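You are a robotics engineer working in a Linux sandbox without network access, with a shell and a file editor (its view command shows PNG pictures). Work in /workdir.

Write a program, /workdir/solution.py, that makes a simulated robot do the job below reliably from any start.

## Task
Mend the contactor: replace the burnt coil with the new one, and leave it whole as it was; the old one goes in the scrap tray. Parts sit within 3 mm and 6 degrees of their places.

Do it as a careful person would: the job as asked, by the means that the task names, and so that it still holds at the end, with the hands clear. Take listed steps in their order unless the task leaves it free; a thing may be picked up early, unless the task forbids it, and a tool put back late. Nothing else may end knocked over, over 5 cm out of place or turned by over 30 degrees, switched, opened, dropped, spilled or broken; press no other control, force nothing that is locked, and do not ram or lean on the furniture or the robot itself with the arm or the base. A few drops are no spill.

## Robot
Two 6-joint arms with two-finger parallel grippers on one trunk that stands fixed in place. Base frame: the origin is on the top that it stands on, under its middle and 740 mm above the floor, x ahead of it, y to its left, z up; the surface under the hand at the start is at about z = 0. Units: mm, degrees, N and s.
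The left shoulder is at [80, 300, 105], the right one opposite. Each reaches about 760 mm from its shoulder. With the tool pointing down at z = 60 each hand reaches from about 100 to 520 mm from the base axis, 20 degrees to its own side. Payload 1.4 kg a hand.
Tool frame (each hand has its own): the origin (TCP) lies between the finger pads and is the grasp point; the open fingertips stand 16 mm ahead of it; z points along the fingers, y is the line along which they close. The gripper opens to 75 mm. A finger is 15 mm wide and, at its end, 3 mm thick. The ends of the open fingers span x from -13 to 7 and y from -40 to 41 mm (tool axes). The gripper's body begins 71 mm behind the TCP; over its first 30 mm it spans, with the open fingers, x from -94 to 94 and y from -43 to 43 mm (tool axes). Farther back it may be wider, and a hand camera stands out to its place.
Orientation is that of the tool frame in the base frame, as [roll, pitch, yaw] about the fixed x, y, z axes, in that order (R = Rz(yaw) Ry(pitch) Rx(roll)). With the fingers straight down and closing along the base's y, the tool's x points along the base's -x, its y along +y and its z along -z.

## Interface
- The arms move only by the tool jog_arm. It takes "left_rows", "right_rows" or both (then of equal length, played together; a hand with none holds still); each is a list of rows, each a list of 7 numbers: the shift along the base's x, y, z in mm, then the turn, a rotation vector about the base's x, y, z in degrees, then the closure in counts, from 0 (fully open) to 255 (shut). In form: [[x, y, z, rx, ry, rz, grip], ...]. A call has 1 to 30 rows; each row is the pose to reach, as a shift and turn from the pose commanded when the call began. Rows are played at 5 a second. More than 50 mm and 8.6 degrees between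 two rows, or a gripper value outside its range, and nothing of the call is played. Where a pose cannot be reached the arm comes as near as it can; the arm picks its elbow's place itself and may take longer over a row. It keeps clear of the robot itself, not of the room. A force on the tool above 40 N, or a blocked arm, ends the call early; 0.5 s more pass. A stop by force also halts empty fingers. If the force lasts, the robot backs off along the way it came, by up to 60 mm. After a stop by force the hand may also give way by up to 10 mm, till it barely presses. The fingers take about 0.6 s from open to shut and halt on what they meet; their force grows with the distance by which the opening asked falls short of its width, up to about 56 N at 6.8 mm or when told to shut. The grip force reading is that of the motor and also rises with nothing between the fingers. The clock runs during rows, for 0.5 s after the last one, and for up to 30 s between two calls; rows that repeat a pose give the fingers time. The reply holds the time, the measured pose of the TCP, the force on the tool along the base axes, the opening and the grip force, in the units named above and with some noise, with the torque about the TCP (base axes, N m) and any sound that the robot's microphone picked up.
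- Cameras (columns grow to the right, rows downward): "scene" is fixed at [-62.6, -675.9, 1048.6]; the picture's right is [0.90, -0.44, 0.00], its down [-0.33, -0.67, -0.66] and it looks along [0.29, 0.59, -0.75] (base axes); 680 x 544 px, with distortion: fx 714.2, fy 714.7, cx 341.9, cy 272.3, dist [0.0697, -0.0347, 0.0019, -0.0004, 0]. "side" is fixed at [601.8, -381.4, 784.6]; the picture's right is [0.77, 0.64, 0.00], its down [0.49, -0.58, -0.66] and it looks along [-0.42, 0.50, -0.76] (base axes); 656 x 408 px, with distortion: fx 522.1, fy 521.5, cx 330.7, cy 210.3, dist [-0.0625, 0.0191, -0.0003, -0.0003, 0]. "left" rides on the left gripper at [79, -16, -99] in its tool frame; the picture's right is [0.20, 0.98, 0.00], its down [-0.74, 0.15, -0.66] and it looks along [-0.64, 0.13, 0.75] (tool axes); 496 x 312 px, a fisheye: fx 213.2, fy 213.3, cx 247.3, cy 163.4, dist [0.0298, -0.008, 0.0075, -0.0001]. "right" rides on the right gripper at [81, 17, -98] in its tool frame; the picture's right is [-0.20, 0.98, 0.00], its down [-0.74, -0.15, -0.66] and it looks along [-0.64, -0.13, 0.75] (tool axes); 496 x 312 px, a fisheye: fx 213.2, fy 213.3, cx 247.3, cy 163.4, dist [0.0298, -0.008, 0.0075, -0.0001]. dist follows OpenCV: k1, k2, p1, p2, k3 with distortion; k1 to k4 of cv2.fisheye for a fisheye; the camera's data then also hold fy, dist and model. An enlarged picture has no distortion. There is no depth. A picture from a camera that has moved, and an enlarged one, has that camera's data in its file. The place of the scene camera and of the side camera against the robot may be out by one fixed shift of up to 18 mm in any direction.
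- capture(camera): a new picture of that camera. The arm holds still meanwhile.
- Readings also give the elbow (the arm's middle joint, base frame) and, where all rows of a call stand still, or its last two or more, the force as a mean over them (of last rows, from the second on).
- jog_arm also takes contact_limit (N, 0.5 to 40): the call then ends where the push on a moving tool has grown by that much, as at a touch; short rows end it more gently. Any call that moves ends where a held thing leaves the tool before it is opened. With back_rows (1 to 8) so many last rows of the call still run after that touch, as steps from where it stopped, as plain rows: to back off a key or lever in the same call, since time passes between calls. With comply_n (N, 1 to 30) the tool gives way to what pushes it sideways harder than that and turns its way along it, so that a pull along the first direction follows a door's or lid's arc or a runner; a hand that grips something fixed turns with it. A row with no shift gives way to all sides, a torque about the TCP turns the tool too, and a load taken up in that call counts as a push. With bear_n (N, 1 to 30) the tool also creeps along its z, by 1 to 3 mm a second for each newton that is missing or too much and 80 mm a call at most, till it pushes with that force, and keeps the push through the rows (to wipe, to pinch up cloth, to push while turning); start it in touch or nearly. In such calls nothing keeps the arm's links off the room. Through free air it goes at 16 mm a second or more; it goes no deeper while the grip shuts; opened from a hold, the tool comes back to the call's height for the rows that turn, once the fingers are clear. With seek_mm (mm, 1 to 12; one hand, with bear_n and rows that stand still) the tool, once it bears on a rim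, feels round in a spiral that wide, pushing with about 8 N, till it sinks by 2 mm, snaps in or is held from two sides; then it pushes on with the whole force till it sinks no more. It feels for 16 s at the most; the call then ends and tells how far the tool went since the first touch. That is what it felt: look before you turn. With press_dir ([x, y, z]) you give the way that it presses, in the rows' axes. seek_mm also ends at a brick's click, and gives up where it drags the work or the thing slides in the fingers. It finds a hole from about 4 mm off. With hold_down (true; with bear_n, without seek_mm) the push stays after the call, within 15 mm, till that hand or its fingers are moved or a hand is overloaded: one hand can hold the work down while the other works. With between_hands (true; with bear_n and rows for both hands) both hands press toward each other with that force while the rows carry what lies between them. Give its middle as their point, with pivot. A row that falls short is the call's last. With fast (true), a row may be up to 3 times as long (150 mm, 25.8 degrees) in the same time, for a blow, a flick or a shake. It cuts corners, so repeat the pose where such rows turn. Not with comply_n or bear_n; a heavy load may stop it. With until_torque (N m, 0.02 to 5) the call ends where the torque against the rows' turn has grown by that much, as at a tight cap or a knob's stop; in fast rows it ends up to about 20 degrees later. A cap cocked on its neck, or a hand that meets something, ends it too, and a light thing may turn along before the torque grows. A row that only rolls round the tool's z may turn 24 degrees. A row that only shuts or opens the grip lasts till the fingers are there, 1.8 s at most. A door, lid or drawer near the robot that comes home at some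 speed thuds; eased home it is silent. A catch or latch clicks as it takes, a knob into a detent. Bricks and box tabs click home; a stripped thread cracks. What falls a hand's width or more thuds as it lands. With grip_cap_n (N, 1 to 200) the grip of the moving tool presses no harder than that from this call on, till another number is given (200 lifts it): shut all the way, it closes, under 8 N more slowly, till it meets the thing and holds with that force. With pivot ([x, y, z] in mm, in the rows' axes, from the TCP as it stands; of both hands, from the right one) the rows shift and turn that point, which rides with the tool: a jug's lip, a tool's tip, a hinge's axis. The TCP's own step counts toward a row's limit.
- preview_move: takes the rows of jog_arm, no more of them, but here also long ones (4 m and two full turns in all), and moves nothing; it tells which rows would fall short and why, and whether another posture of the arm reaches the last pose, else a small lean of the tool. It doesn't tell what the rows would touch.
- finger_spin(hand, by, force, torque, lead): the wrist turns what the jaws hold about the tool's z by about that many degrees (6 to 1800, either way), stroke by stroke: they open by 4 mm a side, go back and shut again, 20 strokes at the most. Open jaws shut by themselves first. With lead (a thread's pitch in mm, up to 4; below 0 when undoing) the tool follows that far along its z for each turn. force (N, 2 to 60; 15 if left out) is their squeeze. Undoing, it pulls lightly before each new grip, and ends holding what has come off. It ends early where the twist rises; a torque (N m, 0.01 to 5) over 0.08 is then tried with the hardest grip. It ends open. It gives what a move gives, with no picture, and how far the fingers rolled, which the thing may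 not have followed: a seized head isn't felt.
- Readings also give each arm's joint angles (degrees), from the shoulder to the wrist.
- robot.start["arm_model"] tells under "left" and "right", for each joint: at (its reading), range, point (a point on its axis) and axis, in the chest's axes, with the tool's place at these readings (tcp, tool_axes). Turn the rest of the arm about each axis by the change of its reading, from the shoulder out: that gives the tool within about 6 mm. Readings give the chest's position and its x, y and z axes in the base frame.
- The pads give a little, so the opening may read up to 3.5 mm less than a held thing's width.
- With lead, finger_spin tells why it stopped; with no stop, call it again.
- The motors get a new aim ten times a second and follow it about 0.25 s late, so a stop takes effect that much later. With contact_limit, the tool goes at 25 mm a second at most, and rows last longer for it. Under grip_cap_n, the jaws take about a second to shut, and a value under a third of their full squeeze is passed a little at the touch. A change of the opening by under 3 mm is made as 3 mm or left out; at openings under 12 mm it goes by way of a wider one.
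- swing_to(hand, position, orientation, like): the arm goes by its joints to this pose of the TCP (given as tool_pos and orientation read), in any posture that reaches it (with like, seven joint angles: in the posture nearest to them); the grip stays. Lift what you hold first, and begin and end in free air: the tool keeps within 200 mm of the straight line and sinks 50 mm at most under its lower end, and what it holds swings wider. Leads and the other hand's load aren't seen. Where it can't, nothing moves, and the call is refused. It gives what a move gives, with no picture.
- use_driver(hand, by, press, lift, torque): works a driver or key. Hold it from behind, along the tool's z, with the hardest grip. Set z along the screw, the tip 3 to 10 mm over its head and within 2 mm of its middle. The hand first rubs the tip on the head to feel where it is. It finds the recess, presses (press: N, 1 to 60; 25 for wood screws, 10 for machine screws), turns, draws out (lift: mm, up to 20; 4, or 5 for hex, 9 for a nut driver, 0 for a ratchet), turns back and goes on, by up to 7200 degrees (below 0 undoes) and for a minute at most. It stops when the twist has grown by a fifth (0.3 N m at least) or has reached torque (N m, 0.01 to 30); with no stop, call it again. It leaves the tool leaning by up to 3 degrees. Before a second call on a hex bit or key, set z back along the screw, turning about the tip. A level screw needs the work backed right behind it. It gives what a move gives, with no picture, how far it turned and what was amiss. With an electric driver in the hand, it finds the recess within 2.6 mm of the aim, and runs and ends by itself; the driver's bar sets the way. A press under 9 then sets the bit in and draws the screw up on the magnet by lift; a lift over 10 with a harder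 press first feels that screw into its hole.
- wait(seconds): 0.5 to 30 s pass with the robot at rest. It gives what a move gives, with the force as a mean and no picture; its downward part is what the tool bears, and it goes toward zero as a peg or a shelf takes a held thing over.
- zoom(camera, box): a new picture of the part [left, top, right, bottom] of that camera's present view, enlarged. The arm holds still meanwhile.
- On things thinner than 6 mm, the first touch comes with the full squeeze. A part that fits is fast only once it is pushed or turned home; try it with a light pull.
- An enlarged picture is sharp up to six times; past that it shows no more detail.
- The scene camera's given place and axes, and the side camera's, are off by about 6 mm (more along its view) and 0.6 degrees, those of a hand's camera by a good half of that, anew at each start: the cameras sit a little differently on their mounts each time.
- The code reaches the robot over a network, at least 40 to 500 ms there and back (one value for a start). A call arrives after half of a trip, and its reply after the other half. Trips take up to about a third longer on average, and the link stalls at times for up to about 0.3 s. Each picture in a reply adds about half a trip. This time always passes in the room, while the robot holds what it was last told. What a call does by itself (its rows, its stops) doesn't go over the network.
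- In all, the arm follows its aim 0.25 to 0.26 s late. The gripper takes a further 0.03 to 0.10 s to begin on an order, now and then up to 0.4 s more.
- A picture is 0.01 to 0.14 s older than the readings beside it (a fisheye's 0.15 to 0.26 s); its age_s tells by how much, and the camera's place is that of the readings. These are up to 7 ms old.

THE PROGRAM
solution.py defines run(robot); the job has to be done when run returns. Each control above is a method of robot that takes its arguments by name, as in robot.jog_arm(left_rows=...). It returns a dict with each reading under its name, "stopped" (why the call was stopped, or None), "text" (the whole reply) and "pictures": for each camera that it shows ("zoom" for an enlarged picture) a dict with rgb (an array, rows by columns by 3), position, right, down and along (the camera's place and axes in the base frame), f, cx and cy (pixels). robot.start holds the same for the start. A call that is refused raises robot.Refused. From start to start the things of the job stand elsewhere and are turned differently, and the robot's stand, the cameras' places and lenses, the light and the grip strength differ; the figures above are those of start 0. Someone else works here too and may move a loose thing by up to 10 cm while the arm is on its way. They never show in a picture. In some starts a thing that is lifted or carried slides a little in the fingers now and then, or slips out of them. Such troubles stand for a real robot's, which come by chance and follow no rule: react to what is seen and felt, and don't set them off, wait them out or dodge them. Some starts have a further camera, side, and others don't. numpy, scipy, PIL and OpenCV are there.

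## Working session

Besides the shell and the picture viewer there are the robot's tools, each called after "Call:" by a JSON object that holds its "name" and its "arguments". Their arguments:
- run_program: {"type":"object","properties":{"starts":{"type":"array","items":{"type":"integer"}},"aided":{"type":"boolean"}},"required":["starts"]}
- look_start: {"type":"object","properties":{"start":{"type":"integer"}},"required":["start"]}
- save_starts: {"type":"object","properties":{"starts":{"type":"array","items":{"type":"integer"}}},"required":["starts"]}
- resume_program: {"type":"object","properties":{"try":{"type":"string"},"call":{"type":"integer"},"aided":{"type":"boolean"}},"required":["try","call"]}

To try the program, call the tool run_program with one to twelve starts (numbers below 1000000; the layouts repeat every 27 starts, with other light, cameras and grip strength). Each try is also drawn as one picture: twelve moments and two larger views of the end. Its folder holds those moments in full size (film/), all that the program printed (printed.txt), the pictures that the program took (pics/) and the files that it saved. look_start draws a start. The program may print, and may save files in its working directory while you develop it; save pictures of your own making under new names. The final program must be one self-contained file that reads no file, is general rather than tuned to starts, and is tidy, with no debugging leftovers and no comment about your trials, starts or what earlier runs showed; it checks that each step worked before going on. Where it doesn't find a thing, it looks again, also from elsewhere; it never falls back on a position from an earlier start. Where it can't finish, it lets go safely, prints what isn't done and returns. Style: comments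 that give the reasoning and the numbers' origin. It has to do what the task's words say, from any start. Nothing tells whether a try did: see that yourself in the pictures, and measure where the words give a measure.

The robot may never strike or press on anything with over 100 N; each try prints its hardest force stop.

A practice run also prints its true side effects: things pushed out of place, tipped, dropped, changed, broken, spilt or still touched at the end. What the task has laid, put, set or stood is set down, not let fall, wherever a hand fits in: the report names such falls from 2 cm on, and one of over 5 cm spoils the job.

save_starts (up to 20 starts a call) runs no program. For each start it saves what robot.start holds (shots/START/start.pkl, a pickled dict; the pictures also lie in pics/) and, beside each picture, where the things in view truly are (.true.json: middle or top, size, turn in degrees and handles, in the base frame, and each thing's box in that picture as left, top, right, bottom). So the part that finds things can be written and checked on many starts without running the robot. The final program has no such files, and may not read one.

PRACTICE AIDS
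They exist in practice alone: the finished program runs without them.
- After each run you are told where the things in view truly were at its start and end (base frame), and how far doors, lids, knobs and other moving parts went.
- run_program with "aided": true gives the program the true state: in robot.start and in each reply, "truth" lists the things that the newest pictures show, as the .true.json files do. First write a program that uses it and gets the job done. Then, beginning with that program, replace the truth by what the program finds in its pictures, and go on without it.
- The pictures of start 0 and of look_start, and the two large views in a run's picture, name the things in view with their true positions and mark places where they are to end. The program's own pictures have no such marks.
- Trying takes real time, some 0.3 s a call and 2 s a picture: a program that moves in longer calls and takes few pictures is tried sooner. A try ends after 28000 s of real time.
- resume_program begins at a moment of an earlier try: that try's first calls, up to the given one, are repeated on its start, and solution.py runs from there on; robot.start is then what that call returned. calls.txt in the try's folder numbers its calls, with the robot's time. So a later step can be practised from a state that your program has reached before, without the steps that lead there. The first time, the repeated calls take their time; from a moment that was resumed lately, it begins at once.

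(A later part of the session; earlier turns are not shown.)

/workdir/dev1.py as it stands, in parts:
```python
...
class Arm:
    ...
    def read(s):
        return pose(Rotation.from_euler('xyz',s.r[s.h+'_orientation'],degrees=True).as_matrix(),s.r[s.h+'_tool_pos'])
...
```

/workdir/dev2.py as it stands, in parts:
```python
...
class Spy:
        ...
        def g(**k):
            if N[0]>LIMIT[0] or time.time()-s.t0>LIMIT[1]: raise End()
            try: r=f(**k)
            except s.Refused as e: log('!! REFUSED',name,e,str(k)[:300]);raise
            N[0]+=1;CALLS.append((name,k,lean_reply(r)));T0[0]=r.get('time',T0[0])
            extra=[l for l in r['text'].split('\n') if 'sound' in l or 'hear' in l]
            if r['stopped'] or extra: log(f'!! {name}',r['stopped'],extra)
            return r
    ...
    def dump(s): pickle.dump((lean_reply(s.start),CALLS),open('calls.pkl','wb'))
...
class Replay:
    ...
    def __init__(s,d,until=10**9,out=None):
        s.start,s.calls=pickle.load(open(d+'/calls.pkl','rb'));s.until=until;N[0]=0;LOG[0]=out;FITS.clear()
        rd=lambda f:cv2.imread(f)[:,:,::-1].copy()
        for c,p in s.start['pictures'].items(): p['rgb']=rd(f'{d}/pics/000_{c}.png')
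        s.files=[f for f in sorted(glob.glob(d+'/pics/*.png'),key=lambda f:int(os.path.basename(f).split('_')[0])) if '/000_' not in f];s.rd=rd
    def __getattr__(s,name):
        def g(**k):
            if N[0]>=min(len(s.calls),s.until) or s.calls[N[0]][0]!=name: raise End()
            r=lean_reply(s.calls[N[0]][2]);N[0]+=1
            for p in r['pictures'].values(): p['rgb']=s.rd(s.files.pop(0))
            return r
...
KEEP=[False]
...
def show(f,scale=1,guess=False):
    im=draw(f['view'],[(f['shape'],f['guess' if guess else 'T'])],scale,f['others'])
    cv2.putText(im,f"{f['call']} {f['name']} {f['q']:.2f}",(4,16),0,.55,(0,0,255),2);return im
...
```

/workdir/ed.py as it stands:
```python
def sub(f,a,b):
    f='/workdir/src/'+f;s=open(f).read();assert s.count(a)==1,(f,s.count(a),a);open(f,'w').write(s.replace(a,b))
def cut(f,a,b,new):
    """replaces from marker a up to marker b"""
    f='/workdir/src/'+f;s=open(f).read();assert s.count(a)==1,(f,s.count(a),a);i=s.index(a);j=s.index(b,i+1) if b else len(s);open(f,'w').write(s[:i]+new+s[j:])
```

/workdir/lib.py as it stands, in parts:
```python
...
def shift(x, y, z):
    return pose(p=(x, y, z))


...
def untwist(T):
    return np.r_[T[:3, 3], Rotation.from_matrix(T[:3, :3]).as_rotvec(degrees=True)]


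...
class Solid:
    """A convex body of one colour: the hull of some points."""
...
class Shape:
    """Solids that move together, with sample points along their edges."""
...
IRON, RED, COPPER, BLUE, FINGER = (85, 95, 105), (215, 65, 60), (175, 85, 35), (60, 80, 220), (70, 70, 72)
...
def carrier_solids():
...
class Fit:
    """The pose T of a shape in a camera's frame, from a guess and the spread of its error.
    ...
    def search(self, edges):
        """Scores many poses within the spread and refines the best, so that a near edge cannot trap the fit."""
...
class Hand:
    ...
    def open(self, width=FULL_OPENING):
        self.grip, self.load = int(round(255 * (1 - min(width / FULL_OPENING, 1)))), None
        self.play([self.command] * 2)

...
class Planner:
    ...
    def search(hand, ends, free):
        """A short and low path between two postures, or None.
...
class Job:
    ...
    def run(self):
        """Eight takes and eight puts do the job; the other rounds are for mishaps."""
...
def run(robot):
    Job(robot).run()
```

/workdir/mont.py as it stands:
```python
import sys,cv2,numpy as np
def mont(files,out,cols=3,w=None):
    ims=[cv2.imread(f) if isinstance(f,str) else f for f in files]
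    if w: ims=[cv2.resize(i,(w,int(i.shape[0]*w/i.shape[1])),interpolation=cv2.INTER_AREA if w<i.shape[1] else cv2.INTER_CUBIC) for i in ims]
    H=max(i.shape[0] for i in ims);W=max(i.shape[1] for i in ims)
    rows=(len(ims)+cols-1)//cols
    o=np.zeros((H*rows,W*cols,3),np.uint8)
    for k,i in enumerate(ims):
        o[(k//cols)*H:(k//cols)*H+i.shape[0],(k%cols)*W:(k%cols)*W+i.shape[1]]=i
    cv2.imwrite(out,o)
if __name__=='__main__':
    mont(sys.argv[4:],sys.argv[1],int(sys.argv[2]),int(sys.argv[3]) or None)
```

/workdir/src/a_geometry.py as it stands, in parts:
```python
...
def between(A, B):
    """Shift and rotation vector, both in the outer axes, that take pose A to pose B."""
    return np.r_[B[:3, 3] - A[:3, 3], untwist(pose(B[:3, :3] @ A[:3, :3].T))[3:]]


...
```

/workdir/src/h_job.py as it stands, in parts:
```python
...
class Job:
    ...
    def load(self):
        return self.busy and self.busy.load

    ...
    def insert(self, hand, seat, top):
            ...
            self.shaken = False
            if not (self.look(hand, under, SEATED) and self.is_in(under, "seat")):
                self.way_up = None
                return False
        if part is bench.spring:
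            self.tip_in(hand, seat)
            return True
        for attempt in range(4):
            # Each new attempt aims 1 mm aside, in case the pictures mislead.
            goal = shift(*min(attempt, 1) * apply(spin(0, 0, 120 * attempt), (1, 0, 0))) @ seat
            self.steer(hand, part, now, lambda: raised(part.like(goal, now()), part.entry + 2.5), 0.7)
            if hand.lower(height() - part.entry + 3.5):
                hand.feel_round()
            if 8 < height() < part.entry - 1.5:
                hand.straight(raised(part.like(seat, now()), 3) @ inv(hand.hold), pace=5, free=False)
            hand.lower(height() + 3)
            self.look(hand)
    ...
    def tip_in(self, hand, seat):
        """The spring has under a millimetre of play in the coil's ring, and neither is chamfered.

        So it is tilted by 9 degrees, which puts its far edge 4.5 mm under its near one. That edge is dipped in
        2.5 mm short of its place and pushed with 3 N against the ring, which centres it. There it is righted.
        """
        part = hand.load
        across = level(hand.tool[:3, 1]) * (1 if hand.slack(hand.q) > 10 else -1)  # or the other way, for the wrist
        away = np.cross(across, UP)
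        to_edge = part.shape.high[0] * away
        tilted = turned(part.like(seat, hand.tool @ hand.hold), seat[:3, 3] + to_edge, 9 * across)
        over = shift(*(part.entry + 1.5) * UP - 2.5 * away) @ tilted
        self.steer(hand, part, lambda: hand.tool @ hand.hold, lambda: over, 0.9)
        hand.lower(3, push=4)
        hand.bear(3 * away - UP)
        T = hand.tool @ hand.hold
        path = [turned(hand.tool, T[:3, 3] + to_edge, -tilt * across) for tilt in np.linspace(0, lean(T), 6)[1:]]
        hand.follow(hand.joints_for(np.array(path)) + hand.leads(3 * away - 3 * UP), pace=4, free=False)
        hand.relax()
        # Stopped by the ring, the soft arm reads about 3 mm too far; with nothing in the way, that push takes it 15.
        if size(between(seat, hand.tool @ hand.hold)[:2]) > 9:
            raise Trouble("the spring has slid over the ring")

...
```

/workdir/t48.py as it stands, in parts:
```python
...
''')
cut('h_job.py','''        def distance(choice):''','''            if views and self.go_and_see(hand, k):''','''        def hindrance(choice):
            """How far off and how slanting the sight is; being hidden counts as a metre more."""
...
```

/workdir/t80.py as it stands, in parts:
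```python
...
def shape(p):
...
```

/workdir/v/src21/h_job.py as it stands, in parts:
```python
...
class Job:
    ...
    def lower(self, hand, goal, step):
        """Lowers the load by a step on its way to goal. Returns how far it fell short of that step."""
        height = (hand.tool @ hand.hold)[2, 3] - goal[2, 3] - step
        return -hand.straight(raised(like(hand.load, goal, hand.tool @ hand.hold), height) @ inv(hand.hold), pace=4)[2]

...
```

```bash
cd /workdir && python3 - <<'E'
import glob,cv2,numpy as np,os
from dv import mont
d='runs/064_start2002';ims=[]
for n in (111,152,153,154,166,236,237,241,242,403,404,408):
    for f in glob.glob(f'{d}/pics/{n:03d}_*.png'):
        im=cv2.imread(f);s=300/max(im.shape[:2]);im=cv2.resize(im,None,fx=s,fy=s,interpolation=cv2.INTER_AREA)
        o=np.zeros((300,300,3),np.uint8);o[:im.shape[0],:im.shape[1]]=im;cv2.putText(o,f'{n}',(4,16),0,.55,(0,0,255),2);ims.append(o)
mont(ims,'v/a.png',4)
E
cat > t121.py <<'E'
import glob,re
R=[]
for f in sorted(glob.glob('runs/0[4-9]*/log.txt')):
    L=open(f).read().split('\n')
    for i,l in enumerate(L):
        if '> tip_in' in l:
            gap=z=None;slid=False
            for m in L[i+1:]:
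                if '    gap' in m and z is None: gap=float(m.split()[-1])
                if '  lower' in m and z is None: z=float(re.search(r' z ([\d.]+)',m).group(1));held='held=True' in m
                if 'slid over' in m: slid=True
                if '> take' in m or '> put' in m or '> find' in m: nxt=m.split('> ')[1].split(' t=')[0];break
            if z: R.append((z,gap,held,slid,nxt,f[5:-8]))
R.sort(reverse=True);print(len(R))
for r in R[:14]: print(r)
print([r for r in R[14:] if r[3] or r[4]!='take carrier seat']);print([r[0] for r in R[14:]][::6],R[-3:])
E
python3 t121.py
```

```text
118
(53.8, -0.13, True, False, 'take carrier seat', '041_start149')
(53.7, 1.02, False, True, 'put left table', '049_start75')
(53.7, -0.93, False, False, 'take spring seat', '041_start150')
(53.4, 1.87, False, False, 'take carrier seat', '046_start229')
(53.4, 1.8, False, True, 'put right seat', '064_start2004')
(53.1, 1.21, False, False, 'take spring seat', '043_start176')
(52.7, 1.61, False, False, 'take carrier seat', '044_start207')
(52.6, 1.24, False, False, 'take spring seat', '043_start181')
(52.6, 1.12, False, False, 'take carrier seat', '042_start168')
(52.6, -0.05, False, False, 'take spring seat', '046_start230')
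(52.3, -0.01, False, False, 'take spring seat', '040_start142')
(52.2, 1.07, False, False, 'take carrier seat', '064_start2009')
(52.2, 0.2, False, False, 'take carrier seat', '044_start199')
(52.1, 1.09, False, False, 'take carrier seat', '042_start145')
[(51.3, 0.43, False, False, 'take spring seat', '049_start76'), (50.5, -0.78, False, False, 'take spring seat', '044_start198'), (50.4, 0.42, False, False, 'take spring seat', '044_start195'), (50.1, -1.02, False, False, 'take spring seat', '063_start1021'), (49.9, 0.03, False, False, 'take spring seat', '044_start204'), (49.7, 0.55, False, True, 'put left seat', '064_start2001')]
[52.1, 51.9, 51.5, 51.4, 51.1, 51.0, 50.9, 50.8, 50.7, 50.6, 50.5, 50.5, 50.4, 50.3, 50.2, 50.1, 49.9, 49.5] [(49.7, -0.8, False, False, 'take carrier seat', '045_start200'), (49.5, -0.29, False, False, 'take carrier seat', '044_start204'), (49.4, 0.12, False, False, 'take carrier seat', '041_start153')]
```

View /workdir/v/a.png

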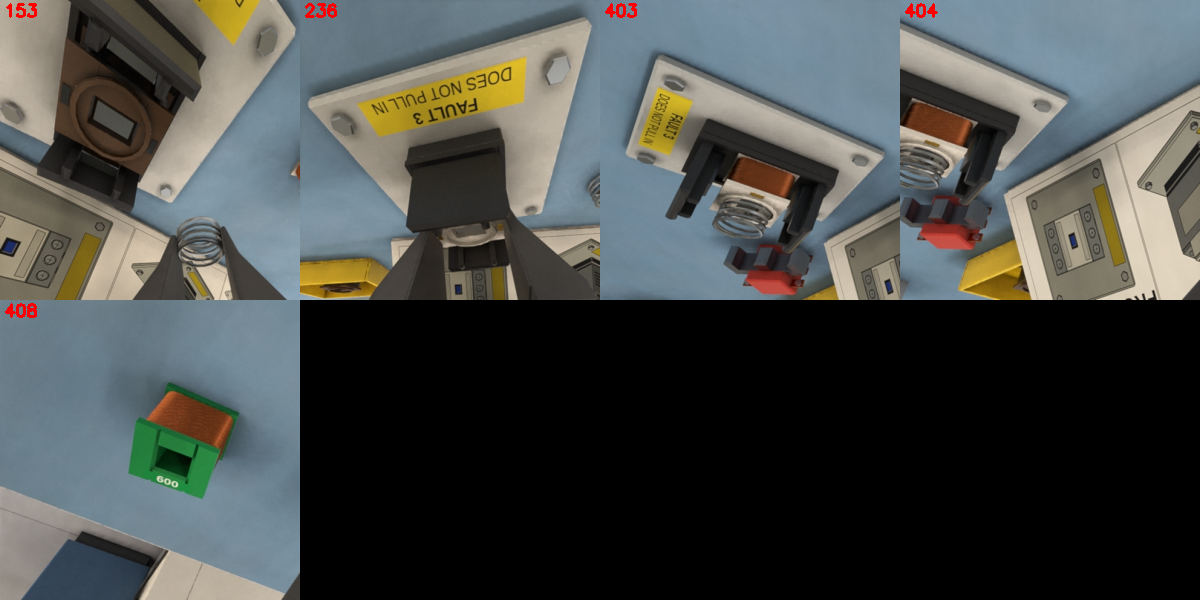

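```bash
cd /workdir && python3 - <<'E'
from ed import *
sub('h_job.py','''        hand.lower(3, push=4)
''','''        hand.lower(3.5 + between(over, hand.tool @ hand.hold)[2], push=4)  # to 2 mm under the ring's top
''')
E
grep -n -A4 'def between' src/a_geometry.py; cat > pc.py <<'E'
"""python3 pc.py rundir call call ... : montage by the log's call numbers"""
import sys,glob,os,cv2,pickle,numpy as np
from dv import mont
d=sys.argv[1];_,C=pickle.load(open(d+'/calls.pkl','rb'))
F=[f for f in sorted(glob.glob(d+'/pics/*.png'),key=lambda f:int(os.path.basename(f).split('_')[0])) if '/000_' not in f]
M={i+1:F.pop(0) for i,c in enumerate(C) for p in c[2]['pictures']};ims=[]
want=[n for a in sys.argv[2:] for n in (range(int(a.split('-')[0]),int(a.split('-')[-1])+1))]
for n in want:
    if n in M:
        im=cv2.imread(M[n]);s=280/max(im.shape[:2]);im=cv2.resize(im,None,fx=s,fy=s,interpolation=cv2.INTER_AREA)
        o=np.zeros((280,280,3),np.uint8);o[:im.shape[0],:im.shape[1]]=im;cv2.putText(o,f'{n}',(4,16),0,.55,(0,0,255),2);ims.append(o)
mont(ims[:20],'v/a.png',min(5,len(ims)))
E
awk -F'[][]' '$2>=108 && $2<=113 || $2>=150 && $2<=168' runs/064_start2002/log.txt | grep -v 'fit SPRING' | cut -c1-130 | head -30
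```

```text
74:def between(A, B):
75-    """Shift and rotation vector, both in the outer axes, that take pose A to pose B."""
76-    return np.r_[B[:3, 3] - A[:3, 3], untwist(pose(B[:3, :3] @ A[:3, :3].T))[3:]]
77-
78-
[108]   lower 25.0 held=True z 0.5 F [0.7 0.3 0.1]
[110]   rise to 83.0 got 82.9 slack 19.8
[111]     fit CARRIER q=0.80 n=367 f=664 d=[ 1.9 -0.8 -0.4 -0.3 -2.3 -0.9]
[111] > take spring table t=239.9
[111]   taking right spring q=[ 42.  10. 106.  51.  91.   8.] grasp=[ -5.  -3.  22.   4. -15.  30.] w=30 (30, 25, 50)
[111]   in seat spring True [ 0.  0.  0.  0.  0. -0.]
[111]   route right n=34 top=115
[150]     fit OLD_COIL q=0.79 n=648 f=420 d=[-0.1 -0.5 -0.6 -0.1 -1.   0.9]
[150]     fit BASE q=0.99 n=996 f=420 d=[-0.2  0.4  0.3  0.   0.   0.1]
[150] > put right tray t=307.2
[150]   lacking 0
[150]   leaving tray [ 480. -312.    4.    0.    0.    0.] q=[-3. 24. 97. 39. 88. -5.] hold=[ -6.4   0.   25.2  -0.3 -20.4  -0.1]
[150]   route right n=53 top=150
[153]     fit OLD_COIL q=0.86 n=640 f=514 d=[ 0.  -0.1  0.  -0.3 -0.  -0.3]
[154]   carry True
[155]     fit OLD_COIL q=0.84 n=646 f=289 d=[-0.4  0.1  0.2  0.4  0.   0.4]
[155]     fit TRAY q=0.94 n=420 f=289 d=[-0.4  1.9  0.2 -0.5  0.2  0.1]
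[155]     gap 2.09 0.01
[155] > set_down right  t=319.3
[156]   straight r to [ 471.2 -312.1   37.3] short [ 3.4  0.5  3.4 -0.1 -0.7  0.1] F [-1.2 -0.2 -1.3] w 45.3
[163]   lower 25.0 held=True z 3.9 F [-1.4  0.8 -2.5]
[165]   rise to 64.1 got 66.6 slack 39.3
[166]     fit OLD_COIL q=0.72 n=598 f=581 d=[ 0.9 -0.6 -0.2 -0.  -1.3 -0.5]
[166] > take new coil seat t=333.1
[166]   taking right new coil q=[ 60.  30.  88.  49.  72. -51.] grasp=[  6.  -0.  24.  31.  -0. 177.] w=46 (35, 15, 66)
[166]   route right n=69 top=165
```

View /workdir/runs/064_start2002/film.png

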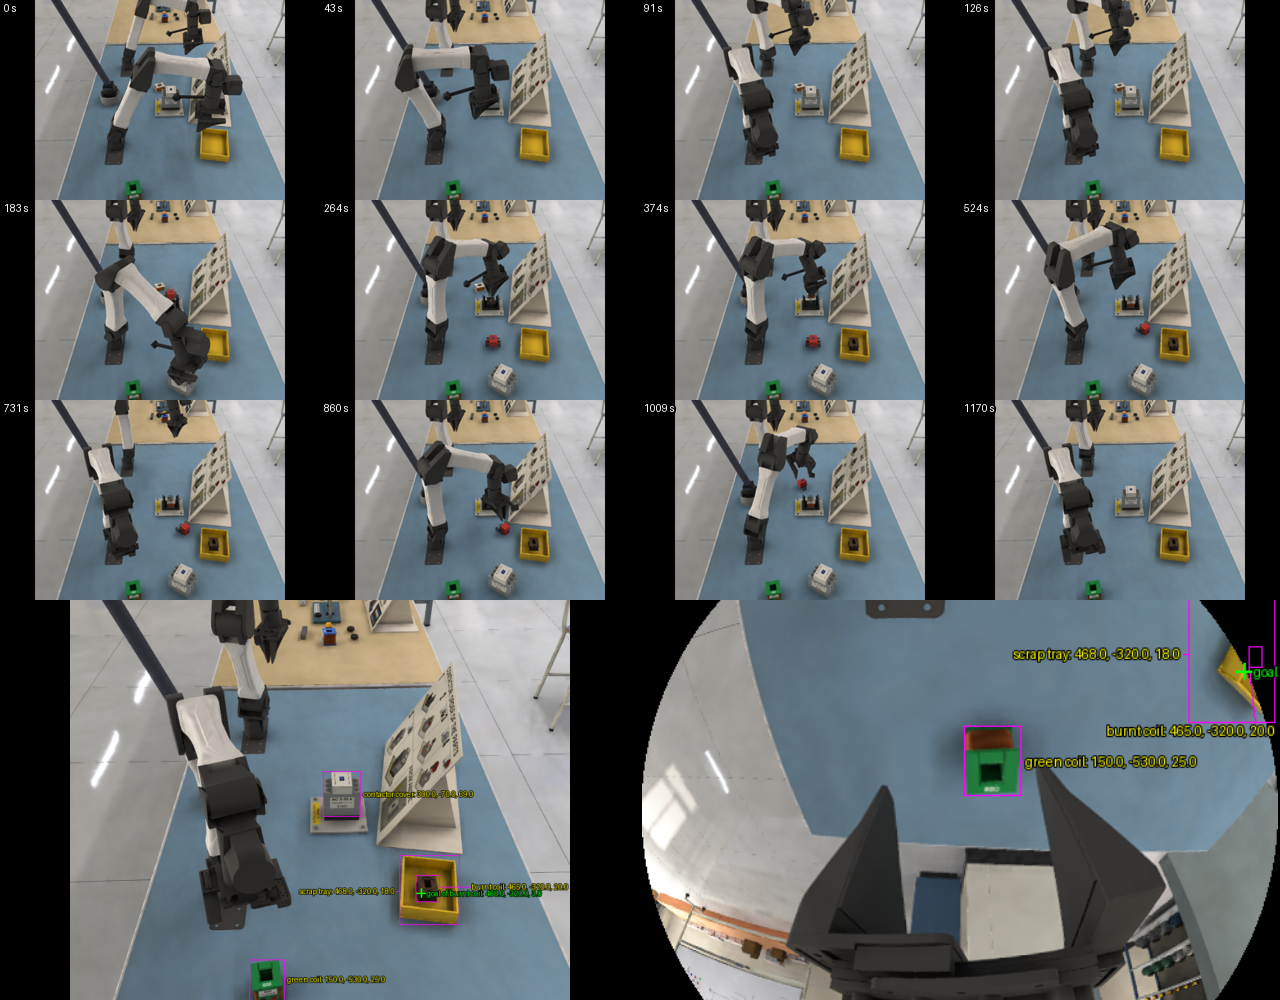

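```bash
cd /workdir && sed -n '/^FAIR\|^GOOD\|^SURE\|FAIR,/,+2p' src/c_vision.py | head; sed -n '/^class Fit/,$p' src/c_vision.py; cp lib.py v/lib64.py; cat > t122.py <<'E'
from dev2 import *
d=sys.argv[1];rb=Replay(d,int(sys.argv[2]));job=Job(rb);KEEP[0]=True
try: job.run()
except End: pass
F=[f for f in FITS if f['name']=='CARRIER' and f['call']>=237 and f['q']>0.6]
best={f['call']:f for f in sorted(F,key=lambda f:f['q'])}
mont([cv2.resize(show(f,2),(560,560)) for f in best.values()][:3],'v/a.png',3)
E
python3 t122.py runs/064_start2002 243
```

```text
GOOD, FAIR, SURE, CERTAIN = 0.45, 0.55, 0.7, 0.82


class Fit:
    """The pose T of a shape in a camera's frame, from a guess and the spread of its error.

    The spread is six standard deviations (or a 6 x 6 root of the covariance) for the shift and turn
    of the frame `about`, which is given in the shape's own frame. quality is the share of the edges
    that were found where the result puts them, and closeness their mean match.
    """

    def __init__(self, view, shape, guess, spread, others=(), about=np.eye(4), wide=1):
        root = np.diag(spread) if np.ndim(spread) == 1 else np.asarray(spread)
        frame0 = frame = guess @ about
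        self.T, self.closeness, self.information = guess, 0.0, np.zeros((6, 6))
        for reach in [None] * wide + [8, 4]:
            edges = Edges(view, shape, frame @ inv(about), others)
            if len(edges) < 12:
                self.quality, self.count = 0.0, 0
                return
            plain = edges.jacobian(frame)
            self.J, self.prior = plain @ root, np.linalg.solve(root, untwist(inv(frame0) @ frame))
            # Neighbouring points share their errors, so they count as 120 independent ones at most.
            self.share = min(1, 120 / len(edges))
            if reach is None:
                u = self.search(edges)
            else:
                self.offsets, self.weights = edges.candidates(reach, 3)
                u, _, weight, found = self.refine(np.zeros(6), reach / 3, 0.9)
                # A few points fit something by chance, so ten more count as not found. Edges with a sure sign
                # tell most, so the share among all edges counts only as much as ten of those.
                hit, self.count, self.closeness = found > 0.15, len(edges), found.mean()
                self.quality = (hit[edges.sure].sum() + 10 * hit.sum() / (self.count + 10)) / (edges.sure.sum() + 10)
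                self.information = plain.T @ (plain * weight[:, None])
            frame = frame @ twist(root @ u)
            self.T = frame @ inv(about)

    @property
    def merit(self):
        """To choose between fits: one that hides most of the shape behind something has little to get wrong."""
        return self.quality * self.count / (self.count + 100)

    def beats(self, likelier):
        """Whether this fit is so clearly the better one that it replaces that of a likelier pose."""
        return likelier is None or self.merit > likelier.merit + 0.06

    def refine(self, u, first, last):
        """Least squares with soft matches, whose width in pixels shrinks from first to last."""
        for width in np.geomspace(first, last, 8):
            match = self.weights * np.exp(-0.5 * ((self.offsets - (self.J @ u)[:, None]) / width) ** 2)
            total = match.sum(1)
            weight = total / (total + 0.1) * self.share / width ** 2
            aim = (match * self.offsets).sum(1) / (total + 1e-9)
            u = np.linalg.solve(self.J.T @ (self.J * weight[:, None]) + np.eye(6),
                                self.J.T @ (weight * aim) - self.prior)
        found = match.max(1)
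        return u, found.sum() * self.share - 0.5 * ((u + self.prior) ** 2).sum(), weight, found

    def search(self, edges):
        """Scores many poses within the spread and refines the best, so that a near edge cannot trap the fit."""
        reach = int(np.clip(2.5 * np.linalg.norm(self.J, axis=1).max(), 6, 60))
        self.offsets, self.weights = edges.candidates(reach, 8)
        random = np.random.default_rng(0)
        samples = 1.2 * random.normal(size=(3000, 6))
        samples[0] = 0
        width, some = max(1.5, reach / 10), random.permutation(len(edges))[:300]
        grid = np.arange(-reach - 1, reach + 2)
        nearness = np.exp(-0.5 * ((grid - self.offsets[some, :, None]) / width) ** 2)
        table = (self.weights[some, :, None] * nearness).max(1)
        table[:, [0, -1]] = 0
        at = np.clip(np.rint(samples @ self.J[some].T).astype(int) + reach + 1, 0, len(grid) - 1)
        best = np.argsort(-table[np.arange(len(some)), at].sum(1))[:20]
        return max((self.refine(samples[k], width, 1.2) for k in best), key=lambda r: r[1])[0]
```

View /workdir/v/a.png

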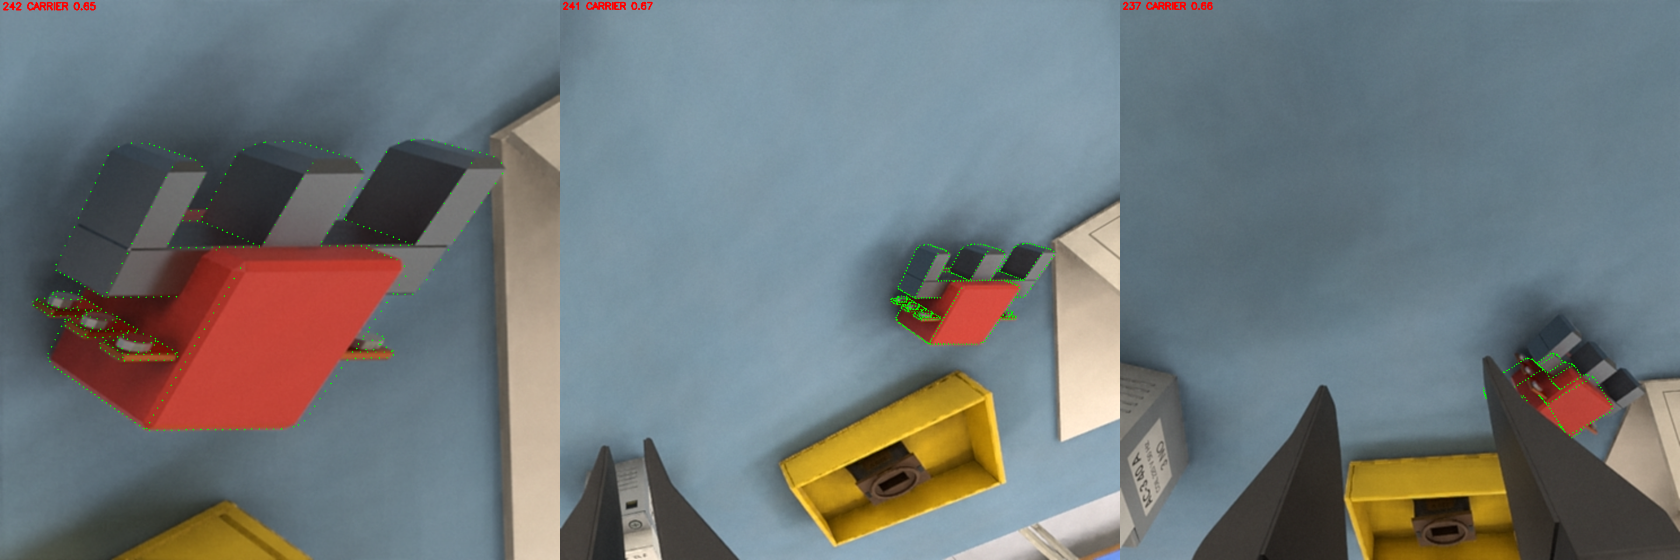

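```bash
cd /workdir && sed -n '/^class Solid/,/^class Helix/p' src/a_geometry.py; sed -n '/^class Edges/,/^GOOD/p' src/c_vision.py
```

```text
class Solid:
    """A convex body of one colour: the hull of some points."""

    def __init__(self, points, colour, outlined=True):
        self.points, self.colour = np.array(points, float), np.array(colour, float)
        hull = ConvexHull(self.points)
        faces = hull.equations
        same = np.abs(faces[:, None] - faces[None]).max(2) < 1e-5
        self.planes = faces[same.argmax(1) == np.arange(len(faces))]
        on = np.abs(self.points @ self.planes[:, :3].T + self.planes[:, 3]) < 1e-5
        self.edges = [(self.points[i], self.points[j]) for i in hull.vertices for j in hull.vertices
                      if outlined and i < j and (on[i] & on[j]).sum() >= 2]

    def distance(self, points):
        """No more than each point's distance from the body, and negative inside it."""
        return (self.planes[:, :3] @ points.T + self.planes[:, 3:]).max(0)

    def placed(self, T):
        return Solid(apply(T, self.points), self.colour, bool(self.edges))


def both(a):
    return (-a, a)


def side(sign, a, b):
    return tuple(sorted((sign * a, sign * b)))


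def block(x, y, z, colour, top=0.0, foot=0.0, outlined=True):
    """A box over these ranges, its top and foot chamfered by so much."""
    levels = {(z[0], foot), (z[0] + foot, 0), (z[1] - top, 0), (z[1], top)}
    return Solid([(a, b, h) for h, e in sorted(levels) for a in (x[0] + e, x[1] - e) for b in (y[0] + e, y[1] - e)],
                 colour, outlined)


def disc(x, y, radius, z, colour):
    a = np.radians(np.arange(12) * 30)
    return Solid([(x + radius * np.cos(t), y + radius * np.sin(t), h) for t in a for h in z], colour)


class Shape:
    """Solids that move together, with sample points along their edges."""

    def __init__(self, solids, step=1.5, keep=None):
        self.solids = solids
        points, tangents = [np.zeros((0, 3))], [np.zeros((0, 3))]
        for a, b in (edge for solid in solids for edge in solid.edges):
            length = size(b - a)
            if length > 1.2:
                n = max(1, int(length / step))
                points.append(a + np.outer((np.arange(n) + 0.5) / n, b - a))
                tangents.append(np.tile((b - a) / length, (n, 1)))
        self.points, self.tangents = np.vstack(points), np.vstack(tangents)
        if keep is not None:
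            wanted = keep(self.points)
            self.points, self.tangents = self.points[wanted], self.tangents[wanted]
        corners = np.vstack([solid.points for solid in solids])
        self.hull = corners[ConvexHull(corners).vertices]
        self.low, self.high = corners.min(0), corners.max(0)
        self.middle = (self.low + self.high) / 2

    def outline(self, T):
        """Points and tangents of the edges, for the shape at T in a camera's frame."""
        return apply(T, self.points), self.tangents @ T[:3, :3].T

    def cast(self, origin, rays):
        """Depth, colour and normal of what each ray meets first."""
        depth, colour, normal = np.full(len(rays), np.inf), np.zeros((len(rays), 3)), np.zeros((len(rays), 3))
        for solid in self.solids:
            slope = rays @ solid.planes[:, :3].T
            slope[np.abs(slope) < 1e-12] = 1e-12
            t = -(solid.planes[:, :3] @ origin + solid.planes[:, 3]) / slope
            enter = np.where(slope < 0, t, -np.inf)
            face, enter = enter.argmax(1), enter.max(1)
            hit = (enter < np.where(slope > 0, t, np.inf).min(1)) & (enter > 0) & (enter < depth)
            depth[hit], colour[hit], normal[hit] = enter[hit], solid.colour, solid.planes[face[hit], :3]
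        return depth, colour, normal


class Helix(Shape):
class Edges:
    """The edge points of a shape that a view should show, with the colours due on their two sides."""

    def __init__(self, view, shape, T, others=()):
        scene = [(shape, T), *others]
        X, along = shape.outline(T)
        uv = view.pixels(X)
        tangent = view.pixels(X + 0.01 * along) - uv
        length = np.linalg.norm(tangent, axis=1)
        # An edge that points at the camera has no direction in the picture.
        i = np.flatnonzero((X[:, 2] > 20) & view.inside(uv) & (length > 0.002 * view.f / np.abs(X[:, 2])))
        i = i[trace(scene, view.rays(uv[i]))[0] > X[i, 2] - 0.35]
        normal = np.c_[-tangent[i, 1], tangent[i, 0]] / length[i, None]
        a, b = (trace(scene, view.rays(uv[i] + s * 0.8 * normal)) for s in (-1, 1))
        # It shows only where colour, facing or depth differ across it.
        real = ((np.abs(a[1] - b[1]).max(1) > 1) | (np.linalg.norm(a[2] - b[2], axis=1) > 0.9)
                | (np.abs(np.minimum(a[0], 1e4) - np.minimum(b[0], 1e4)) > 5))
        self.view, self.X, self.uv, self.normal = view, X[i][real], uv[i][real], normal[real]
        before, after = a[1][real], b[1][real]
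        # Shading changes brightness up to about twofold, so only a larger step has a sure sign.
        ratio = np.log(after.sum(1) / before.sum(1))
        self.brighter = np.sign(ratio) * (np.abs(ratio) > 0.75)
        step = hue(after) - hue(before)
        self.tint = step * (np.linalg.norm(step, axis=1) > 0.07)[:, None]
        self.sure = (self.brighter != 0) | self.tint.any(1)

    def __len__(self):
        return len(self.X)

    def candidates(self, reach, count):
        """Offsets (pixels, along the normal) and weights of the best edges within reach of each point."""
        s = np.arange(-reach - 2, reach + 3.0)
        tangent = np.c_[self.normal[:, 1], -self.normal[:, 0]]
        strip = 0
        for k in (-1.5, 0, 1.5):
            at = (self.uv[:, None] + s[:, None] * self.normal[:, None] + k * tangent[:, None]).astype(np.float32)
            strip = strip + cv2.remap(self.view.smooth, at[..., 0], at[..., 1], cv2.INTER_LINEAR,
                                      borderMode=cv2.BORDER_REPLICATE) / 3
        slope = (strip[:, 2:] - strip[:, :-2]) / 2
        right = slope.sum(2) * self.brighter[:, None] >= 0
        right &= np.einsum("nsk,nk->ns", hue(strip[:, 2:]) - hue(strip[:, :-2]), self.tint) >= 0
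        r = np.linalg.norm(slope, axis=2)
        a, b, c = r[:, :-2], r[:, 1:-1], r[:, 2:]
        # 2.5 grey levels a pixel is above the grain; from 6 on, more contrast adds little weight.
        strength = np.where((b >= a) & (b > c) & (b > 2.5) & right[:, 1:-1], b, 0)
        pick = np.arange(len(r))[:, None], np.argsort(-strength, axis=1)[:, :count]
        strength = strength[pick]
        fine = 0.5 * (a - c)[pick] / np.minimum((a - 2 * b + c)[pick], -1e-6) * (strength > 0)
        return pick[1] - reach + fine, strength / (strength + 6)

    def jacobian(self, T):
        """Pixels along each normal for a small twist of the frame T."""
        X, n = self.X, self.normal
        g = self.view.f * np.c_[n / X[:, 2:], -(n * X[:, :2]).sum(1) / X[:, 2] ** 2]
        return np.c_[g @ T[:3, :3], np.radians(np.cross(X - T[:3, 3], g)) @ T[:3, :3]]


class Fit:
    """The pose T of a shape in a camera's frame, from a guess and the spread of its error.

    The spread is six standard deviations (or a 6 x 6 root of the covariance) for the shift and turn
    of the frame `about`, which is given in the shape's own frame. quality is the share of the edges
    that were found where the result puts them, and closeness their mean match.
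    """

    def __init__(self, view, shape, guess, spread, others=(), about=np.eye(4), wide=1):
        root = np.diag(spread) if np.ndim(spread) == 1 else np.asarray(spread)
        frame0 = frame = guess @ about
        self.T, self.closeness, self.information = guess, 0.0, np.zeros((6, 6))
        for reach in [None] * wide + [8, 4]:
            edges = Edges(view, shape, frame @ inv(about), others)
            if len(edges) < 12:
                self.quality, self.count = 0.0, 0
                return
            plain = edges.jacobian(frame)
            self.J, self.prior = plain @ root, np.linalg.solve(root, untwist(inv(frame0) @ frame))
            # Neighbouring points share their errors, so they count as 120 independent ones at most.
            self.share = min(1, 120 / len(edges))
            if reach is None:
                u = self.search(edges)
            else:
                self.offsets, self.weights = edges.candidates(reach, 3)
                u, _, weight, found = self.refine(np.zeros(6), reach / 3, 0.9)
                # A few points fit something by chance, so ten more count as not found. Edges with a sure sign
                # tell most, so the share among all edges counts only as much as ten of those.
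                hit, self.count, self.closeness = found > 0.15, len(edges), found.mean()
                self.quality = (hit[edges.sure].sum() + 10 * hit.sum() / (self.count + 10)) / (edges.sure.sum() + 10)
                self.information = plain.T @ (plain * weight[:, None])
            frame = frame @ twist(root @ u)
            self.T = frame @ inv(about)

    @property
    def merit(self):
        """To choose between fits: one that hides most of the shape behind something has little to get wrong."""
        return self.quality * self.count / (self.count + 100)

    def beats(self, likelier):
        """Whether this fit is so clearly the better one that it replaces that of a likelier pose."""
        return likelier is None or self.merit > likelier.merit + 0.06

    def refine(self, u, first, last):
        """Least squares with soft matches, whose width in pixels shrinks from first to last."""
        for width in np.geomspace(first, last, 8):
            match = self.weights * np.exp(-0.5 * ((self.offsets - (self.J @ u)[:, None]) / width) ** 2)
            total = match.sum(1)
            weight = total / (total + 0.1) * self.share / width ** 2
            aim = (match * self.offsets).sum(1) / (total + 1e-9)
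            u = np.linalg.solve(self.J.T @ (self.J * weight[:, None]) + np.eye(6),
                                self.J.T @ (weight * aim) - self.prior)
        found = match.max(1)
        return u, found.sum() * self.share - 0.5 * ((u + self.prior) ** 2).sum(), weight, found

    def search(self, edges):
        """Scores many poses within the spread and refines the best, so that a near edge cannot trap the fit."""
        reach = int(np.clip(2.5 * np.linalg.norm(self.J, axis=1).max(), 6, 60))
        self.offsets, self.weights = edges.candidates(reach, 8)
        random = np.random.default_rng(0)
        samples = 1.2 * random.normal(size=(3000, 6))
        samples[0] = 0
        width, some = max(1.5, reach / 10), random.permutation(len(edges))[:300]
        grid = np.arange(-reach - 1, reach + 2)
        nearness = np.exp(-0.5 * ((grid - self.offsets[some, :, None]) / width) ** 2)
        table = (self.weights[some, :, None] * nearness).max(1)
        table[:, [0, -1]] = 0
        at = np.clip(np.rint(samples @ self.J[some].T).astype(int) + reach + 1, 0, len(grid) - 1)
        best = np.argsort(-table[np.arange(len(some)), at].sum(1))[:20]
        return max((self.refine(samples[k], width, 1.2) for k in best), key=lambda r: r[1])[0]
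```

```bash
cd /workdir && cat > t123.py <<'E'
from dev2 import *
d=sys.argv[1];rb=Replay(d);job=Job(rb);KEEP[0]=True
try: job.run()
except End: pass
F=[f for f in FITS if f['name']=='CARRIER' and f['q']>0.5]
best={f['call']:f for f in sorted(F,key=lambda f:f['q'])}
pickle.dump([best[k] for k in sorted(best)],open('v/cf_%s.pkl'%d[-4:],'wb'));print(d,N[0],len(best))
E
nproc; for s in 2002 2001 2005; do OMP_NUM_THREADS=1 timeout 560 python3 t123.py runs/064_start$s & done; wait
```

```text
2
The contactor is mended, and the burnt coil is in the scrap tray.
runs/064_start2005 339 18
The contactor is mended, and the burnt coil is in the scrap tray.
runs/064_start2001 463 19
The contactor is mended, and the burnt coil is in the scrap tray.
runs/064_start2002 583 46
```

```bash
cd /workdir && cat > t124.py <<'E'
from dev2 import *
F=[f for s in (2002,2001,2005) for f in pickle.load(open(f'v/cf_{s}.pkl','rb'))]
def model(c,full=True):
    S=carrier_solids()
    if c:
        if full: P=[(s*(16-a),t*(20-b),z) for s in(-1,1) for t in(-1,1) for a,b,e in((0,c,c),(c,0,c),(c,c,0)) for z in(14.3+e,46-e)]
        S[2]=Solid(P,RED)
    return Shape(S)
R={}
for c in (0,1,1.5,2):
    M=model(c);fits=[Fit(f['view'],M,f['T'],(1,1,1,1,1,1),f['others'],shift(*M.middle),0) for f in F]
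    R[c]=np.array([(g.quality,g.closeness,*untwist(inv(f['T'])@g.T)) for f,g in zip(F,fits)]);print(c,R[c][:,:2].mean(0).round(3).tolist(),np.abs(R[c][:,2:]).mean(0))
print(' '.join(f"{f['call']}:{a[0]*100:.0f}>{b[0]*100:.0f}" for f,a,b in zip(F,R[0],R[1.5])))
E
python3 t124.py
```

```text
0 [0.834, 0.509] [0.03 0.02 0.01 0.02 0.02 0.02]
1 [0.84, 0.531] [0.22 0.17 0.15 0.11 0.18 0.2 ]
1.5 [0.842, 0.53] [0.36 0.21 0.22 0.08 0.13 0.23]
2 [0.811, 0.499] [0.48 0.33 0.55 0.12 0.41 0.31]
85:86>91 88:90>95 91:90>94 95:91>92 97:79>81 99:82>84 111:80>84 237:65>62 238:54>55 241:66>70 242:65>74 282:75>73 283:64>75 285:69>72 286:61>75 403:72>73 404:65>78 407:82>81 410:84>86 414:84>86 417:84>86 422:87>87 425:88>87 428:87>88 441:87>86 445:82>83 448:71>73 453:71>74 458:71>72 462:74>73 464:65>67 476:69>69 477:87>86 480:87>89 483:87>90 488:87>90 493:87>89 496:87>89 500:87>88 505:89>88 507:87>85 509:88>88 510:87>87 515:87>88 526:89>86 529:93>93 91:94>93 94:92>94 98:90>90 103:89>88 107:93>90 109:78>77 111:87>85 123:87>84 384:86>86 387:87>87 391:89>87 393:81>79 395:92>89 398:87>87 399:86>86 405:90>89 407:90>88 418:90>90 421:93>93 85:94>91 88:87>89 91:88>92 95:92>93 98:72>69 100:81>78 112:83>82 254:86>82 257:84>89 262:83>83 265:76>75 267:90>90 271:91>91 272:92>91 278:92>89 282:91>90 293:92>92 296:93>92
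```

```bash
cd /workdir && cat > t125.py <<'E'
from dev2 import *
F=[f for s in (2002,2001,2005) for f in pickle.load(open(f'v/cf_{s}.pkl','rb')) if f['call'] not in(237,238)]
def model(c=1.2,x=16,y=20,z0=14.3,z1=46):
    S=carrier_solids()
    S[2]=Solid([(s*(x-a),t*(y-b),z) for s in(-1,1) for t in(-1,1) for a,b,e in((0,c,c),(c,0,c),(c,c,0)) for z in(z0+e,z1-e)],RED)
    return Shape(S)
for k in ({},dict(c=.7),dict(c=1.5,x=16.2,y=20.2),dict(x=15.8),dict(x=16.2),dict(y=19.8),dict(y=20.2),dict(z0=14),dict(z0=14,c=1.5),dict(z1=45.8),dict(z1=46.2)):
    M=model(**k);fits=[Fit(f['view'],M,f['T'],(1,1,1,1,1,1),f['others'],shift(*M.middle),0) for f in F]
    R=np.array([(g.quality,g.closeness,*untwist(inv(f['T'])@g.T)) for f,g in zip(F,fits)]);print(k,R[:,:2].mean(0).round(3).tolist(),R[:,0].min().round(2),R[:,2:].mean(0))
E
python3 t125.py
```

```text
{} [0.85, 0.543] 0.65 [-0.15  0.04  0.01 -0.01  0.13 -0.06]
{'c': 0.7} [0.839, 0.519] 0.65 [ 0.05 -0.04 -0.27  0.02  0.23 -0.02]
{'c': 1.5, 'x': 16.2, 'y': 20.2} [0.853, 0.539] 0.65 [ 0.06  0.04 -0.12 -0.    0.04 -0.03]
{'x': 15.8} [0.842, 0.532] 0.62 [-0.24  0.1   0.13 -0.02  0.08 -0.07]
{'x': 16.2} [0.853, 0.537] 0.66 [-0.06 -0.01 -0.11  0.01  0.17 -0.04]
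{'y': 19.8} [0.846, 0.528] 0.66 [-0.48  0.06  0.26 -0.01  0.22 -0.06]
{'y': 20.2} [0.848, 0.54] 0.65 [ 0.12  0.06 -0.19  0.02  0.04  0.  ]
{'z0': 14} [0.852, 0.541] 0.62 [-0.03  0.02 -0.01 -0.    0.04 -0.06]
{'z0': 14, 'c': 1.5} [0.852, 0.546] 0.62 [-0.21  0.08  0.19 -0.02  0.   -0.07]
{'z1': 45.8} [0.851, 0.544] 0.65 [-0.12  0.07  0.13 -0.02 -0.04 -0.07]
{'z1': 46.2} [0.847, 0.536] 0.65 [-0.16  0.01 -0.14  0.01  0.28 -0.06]
```

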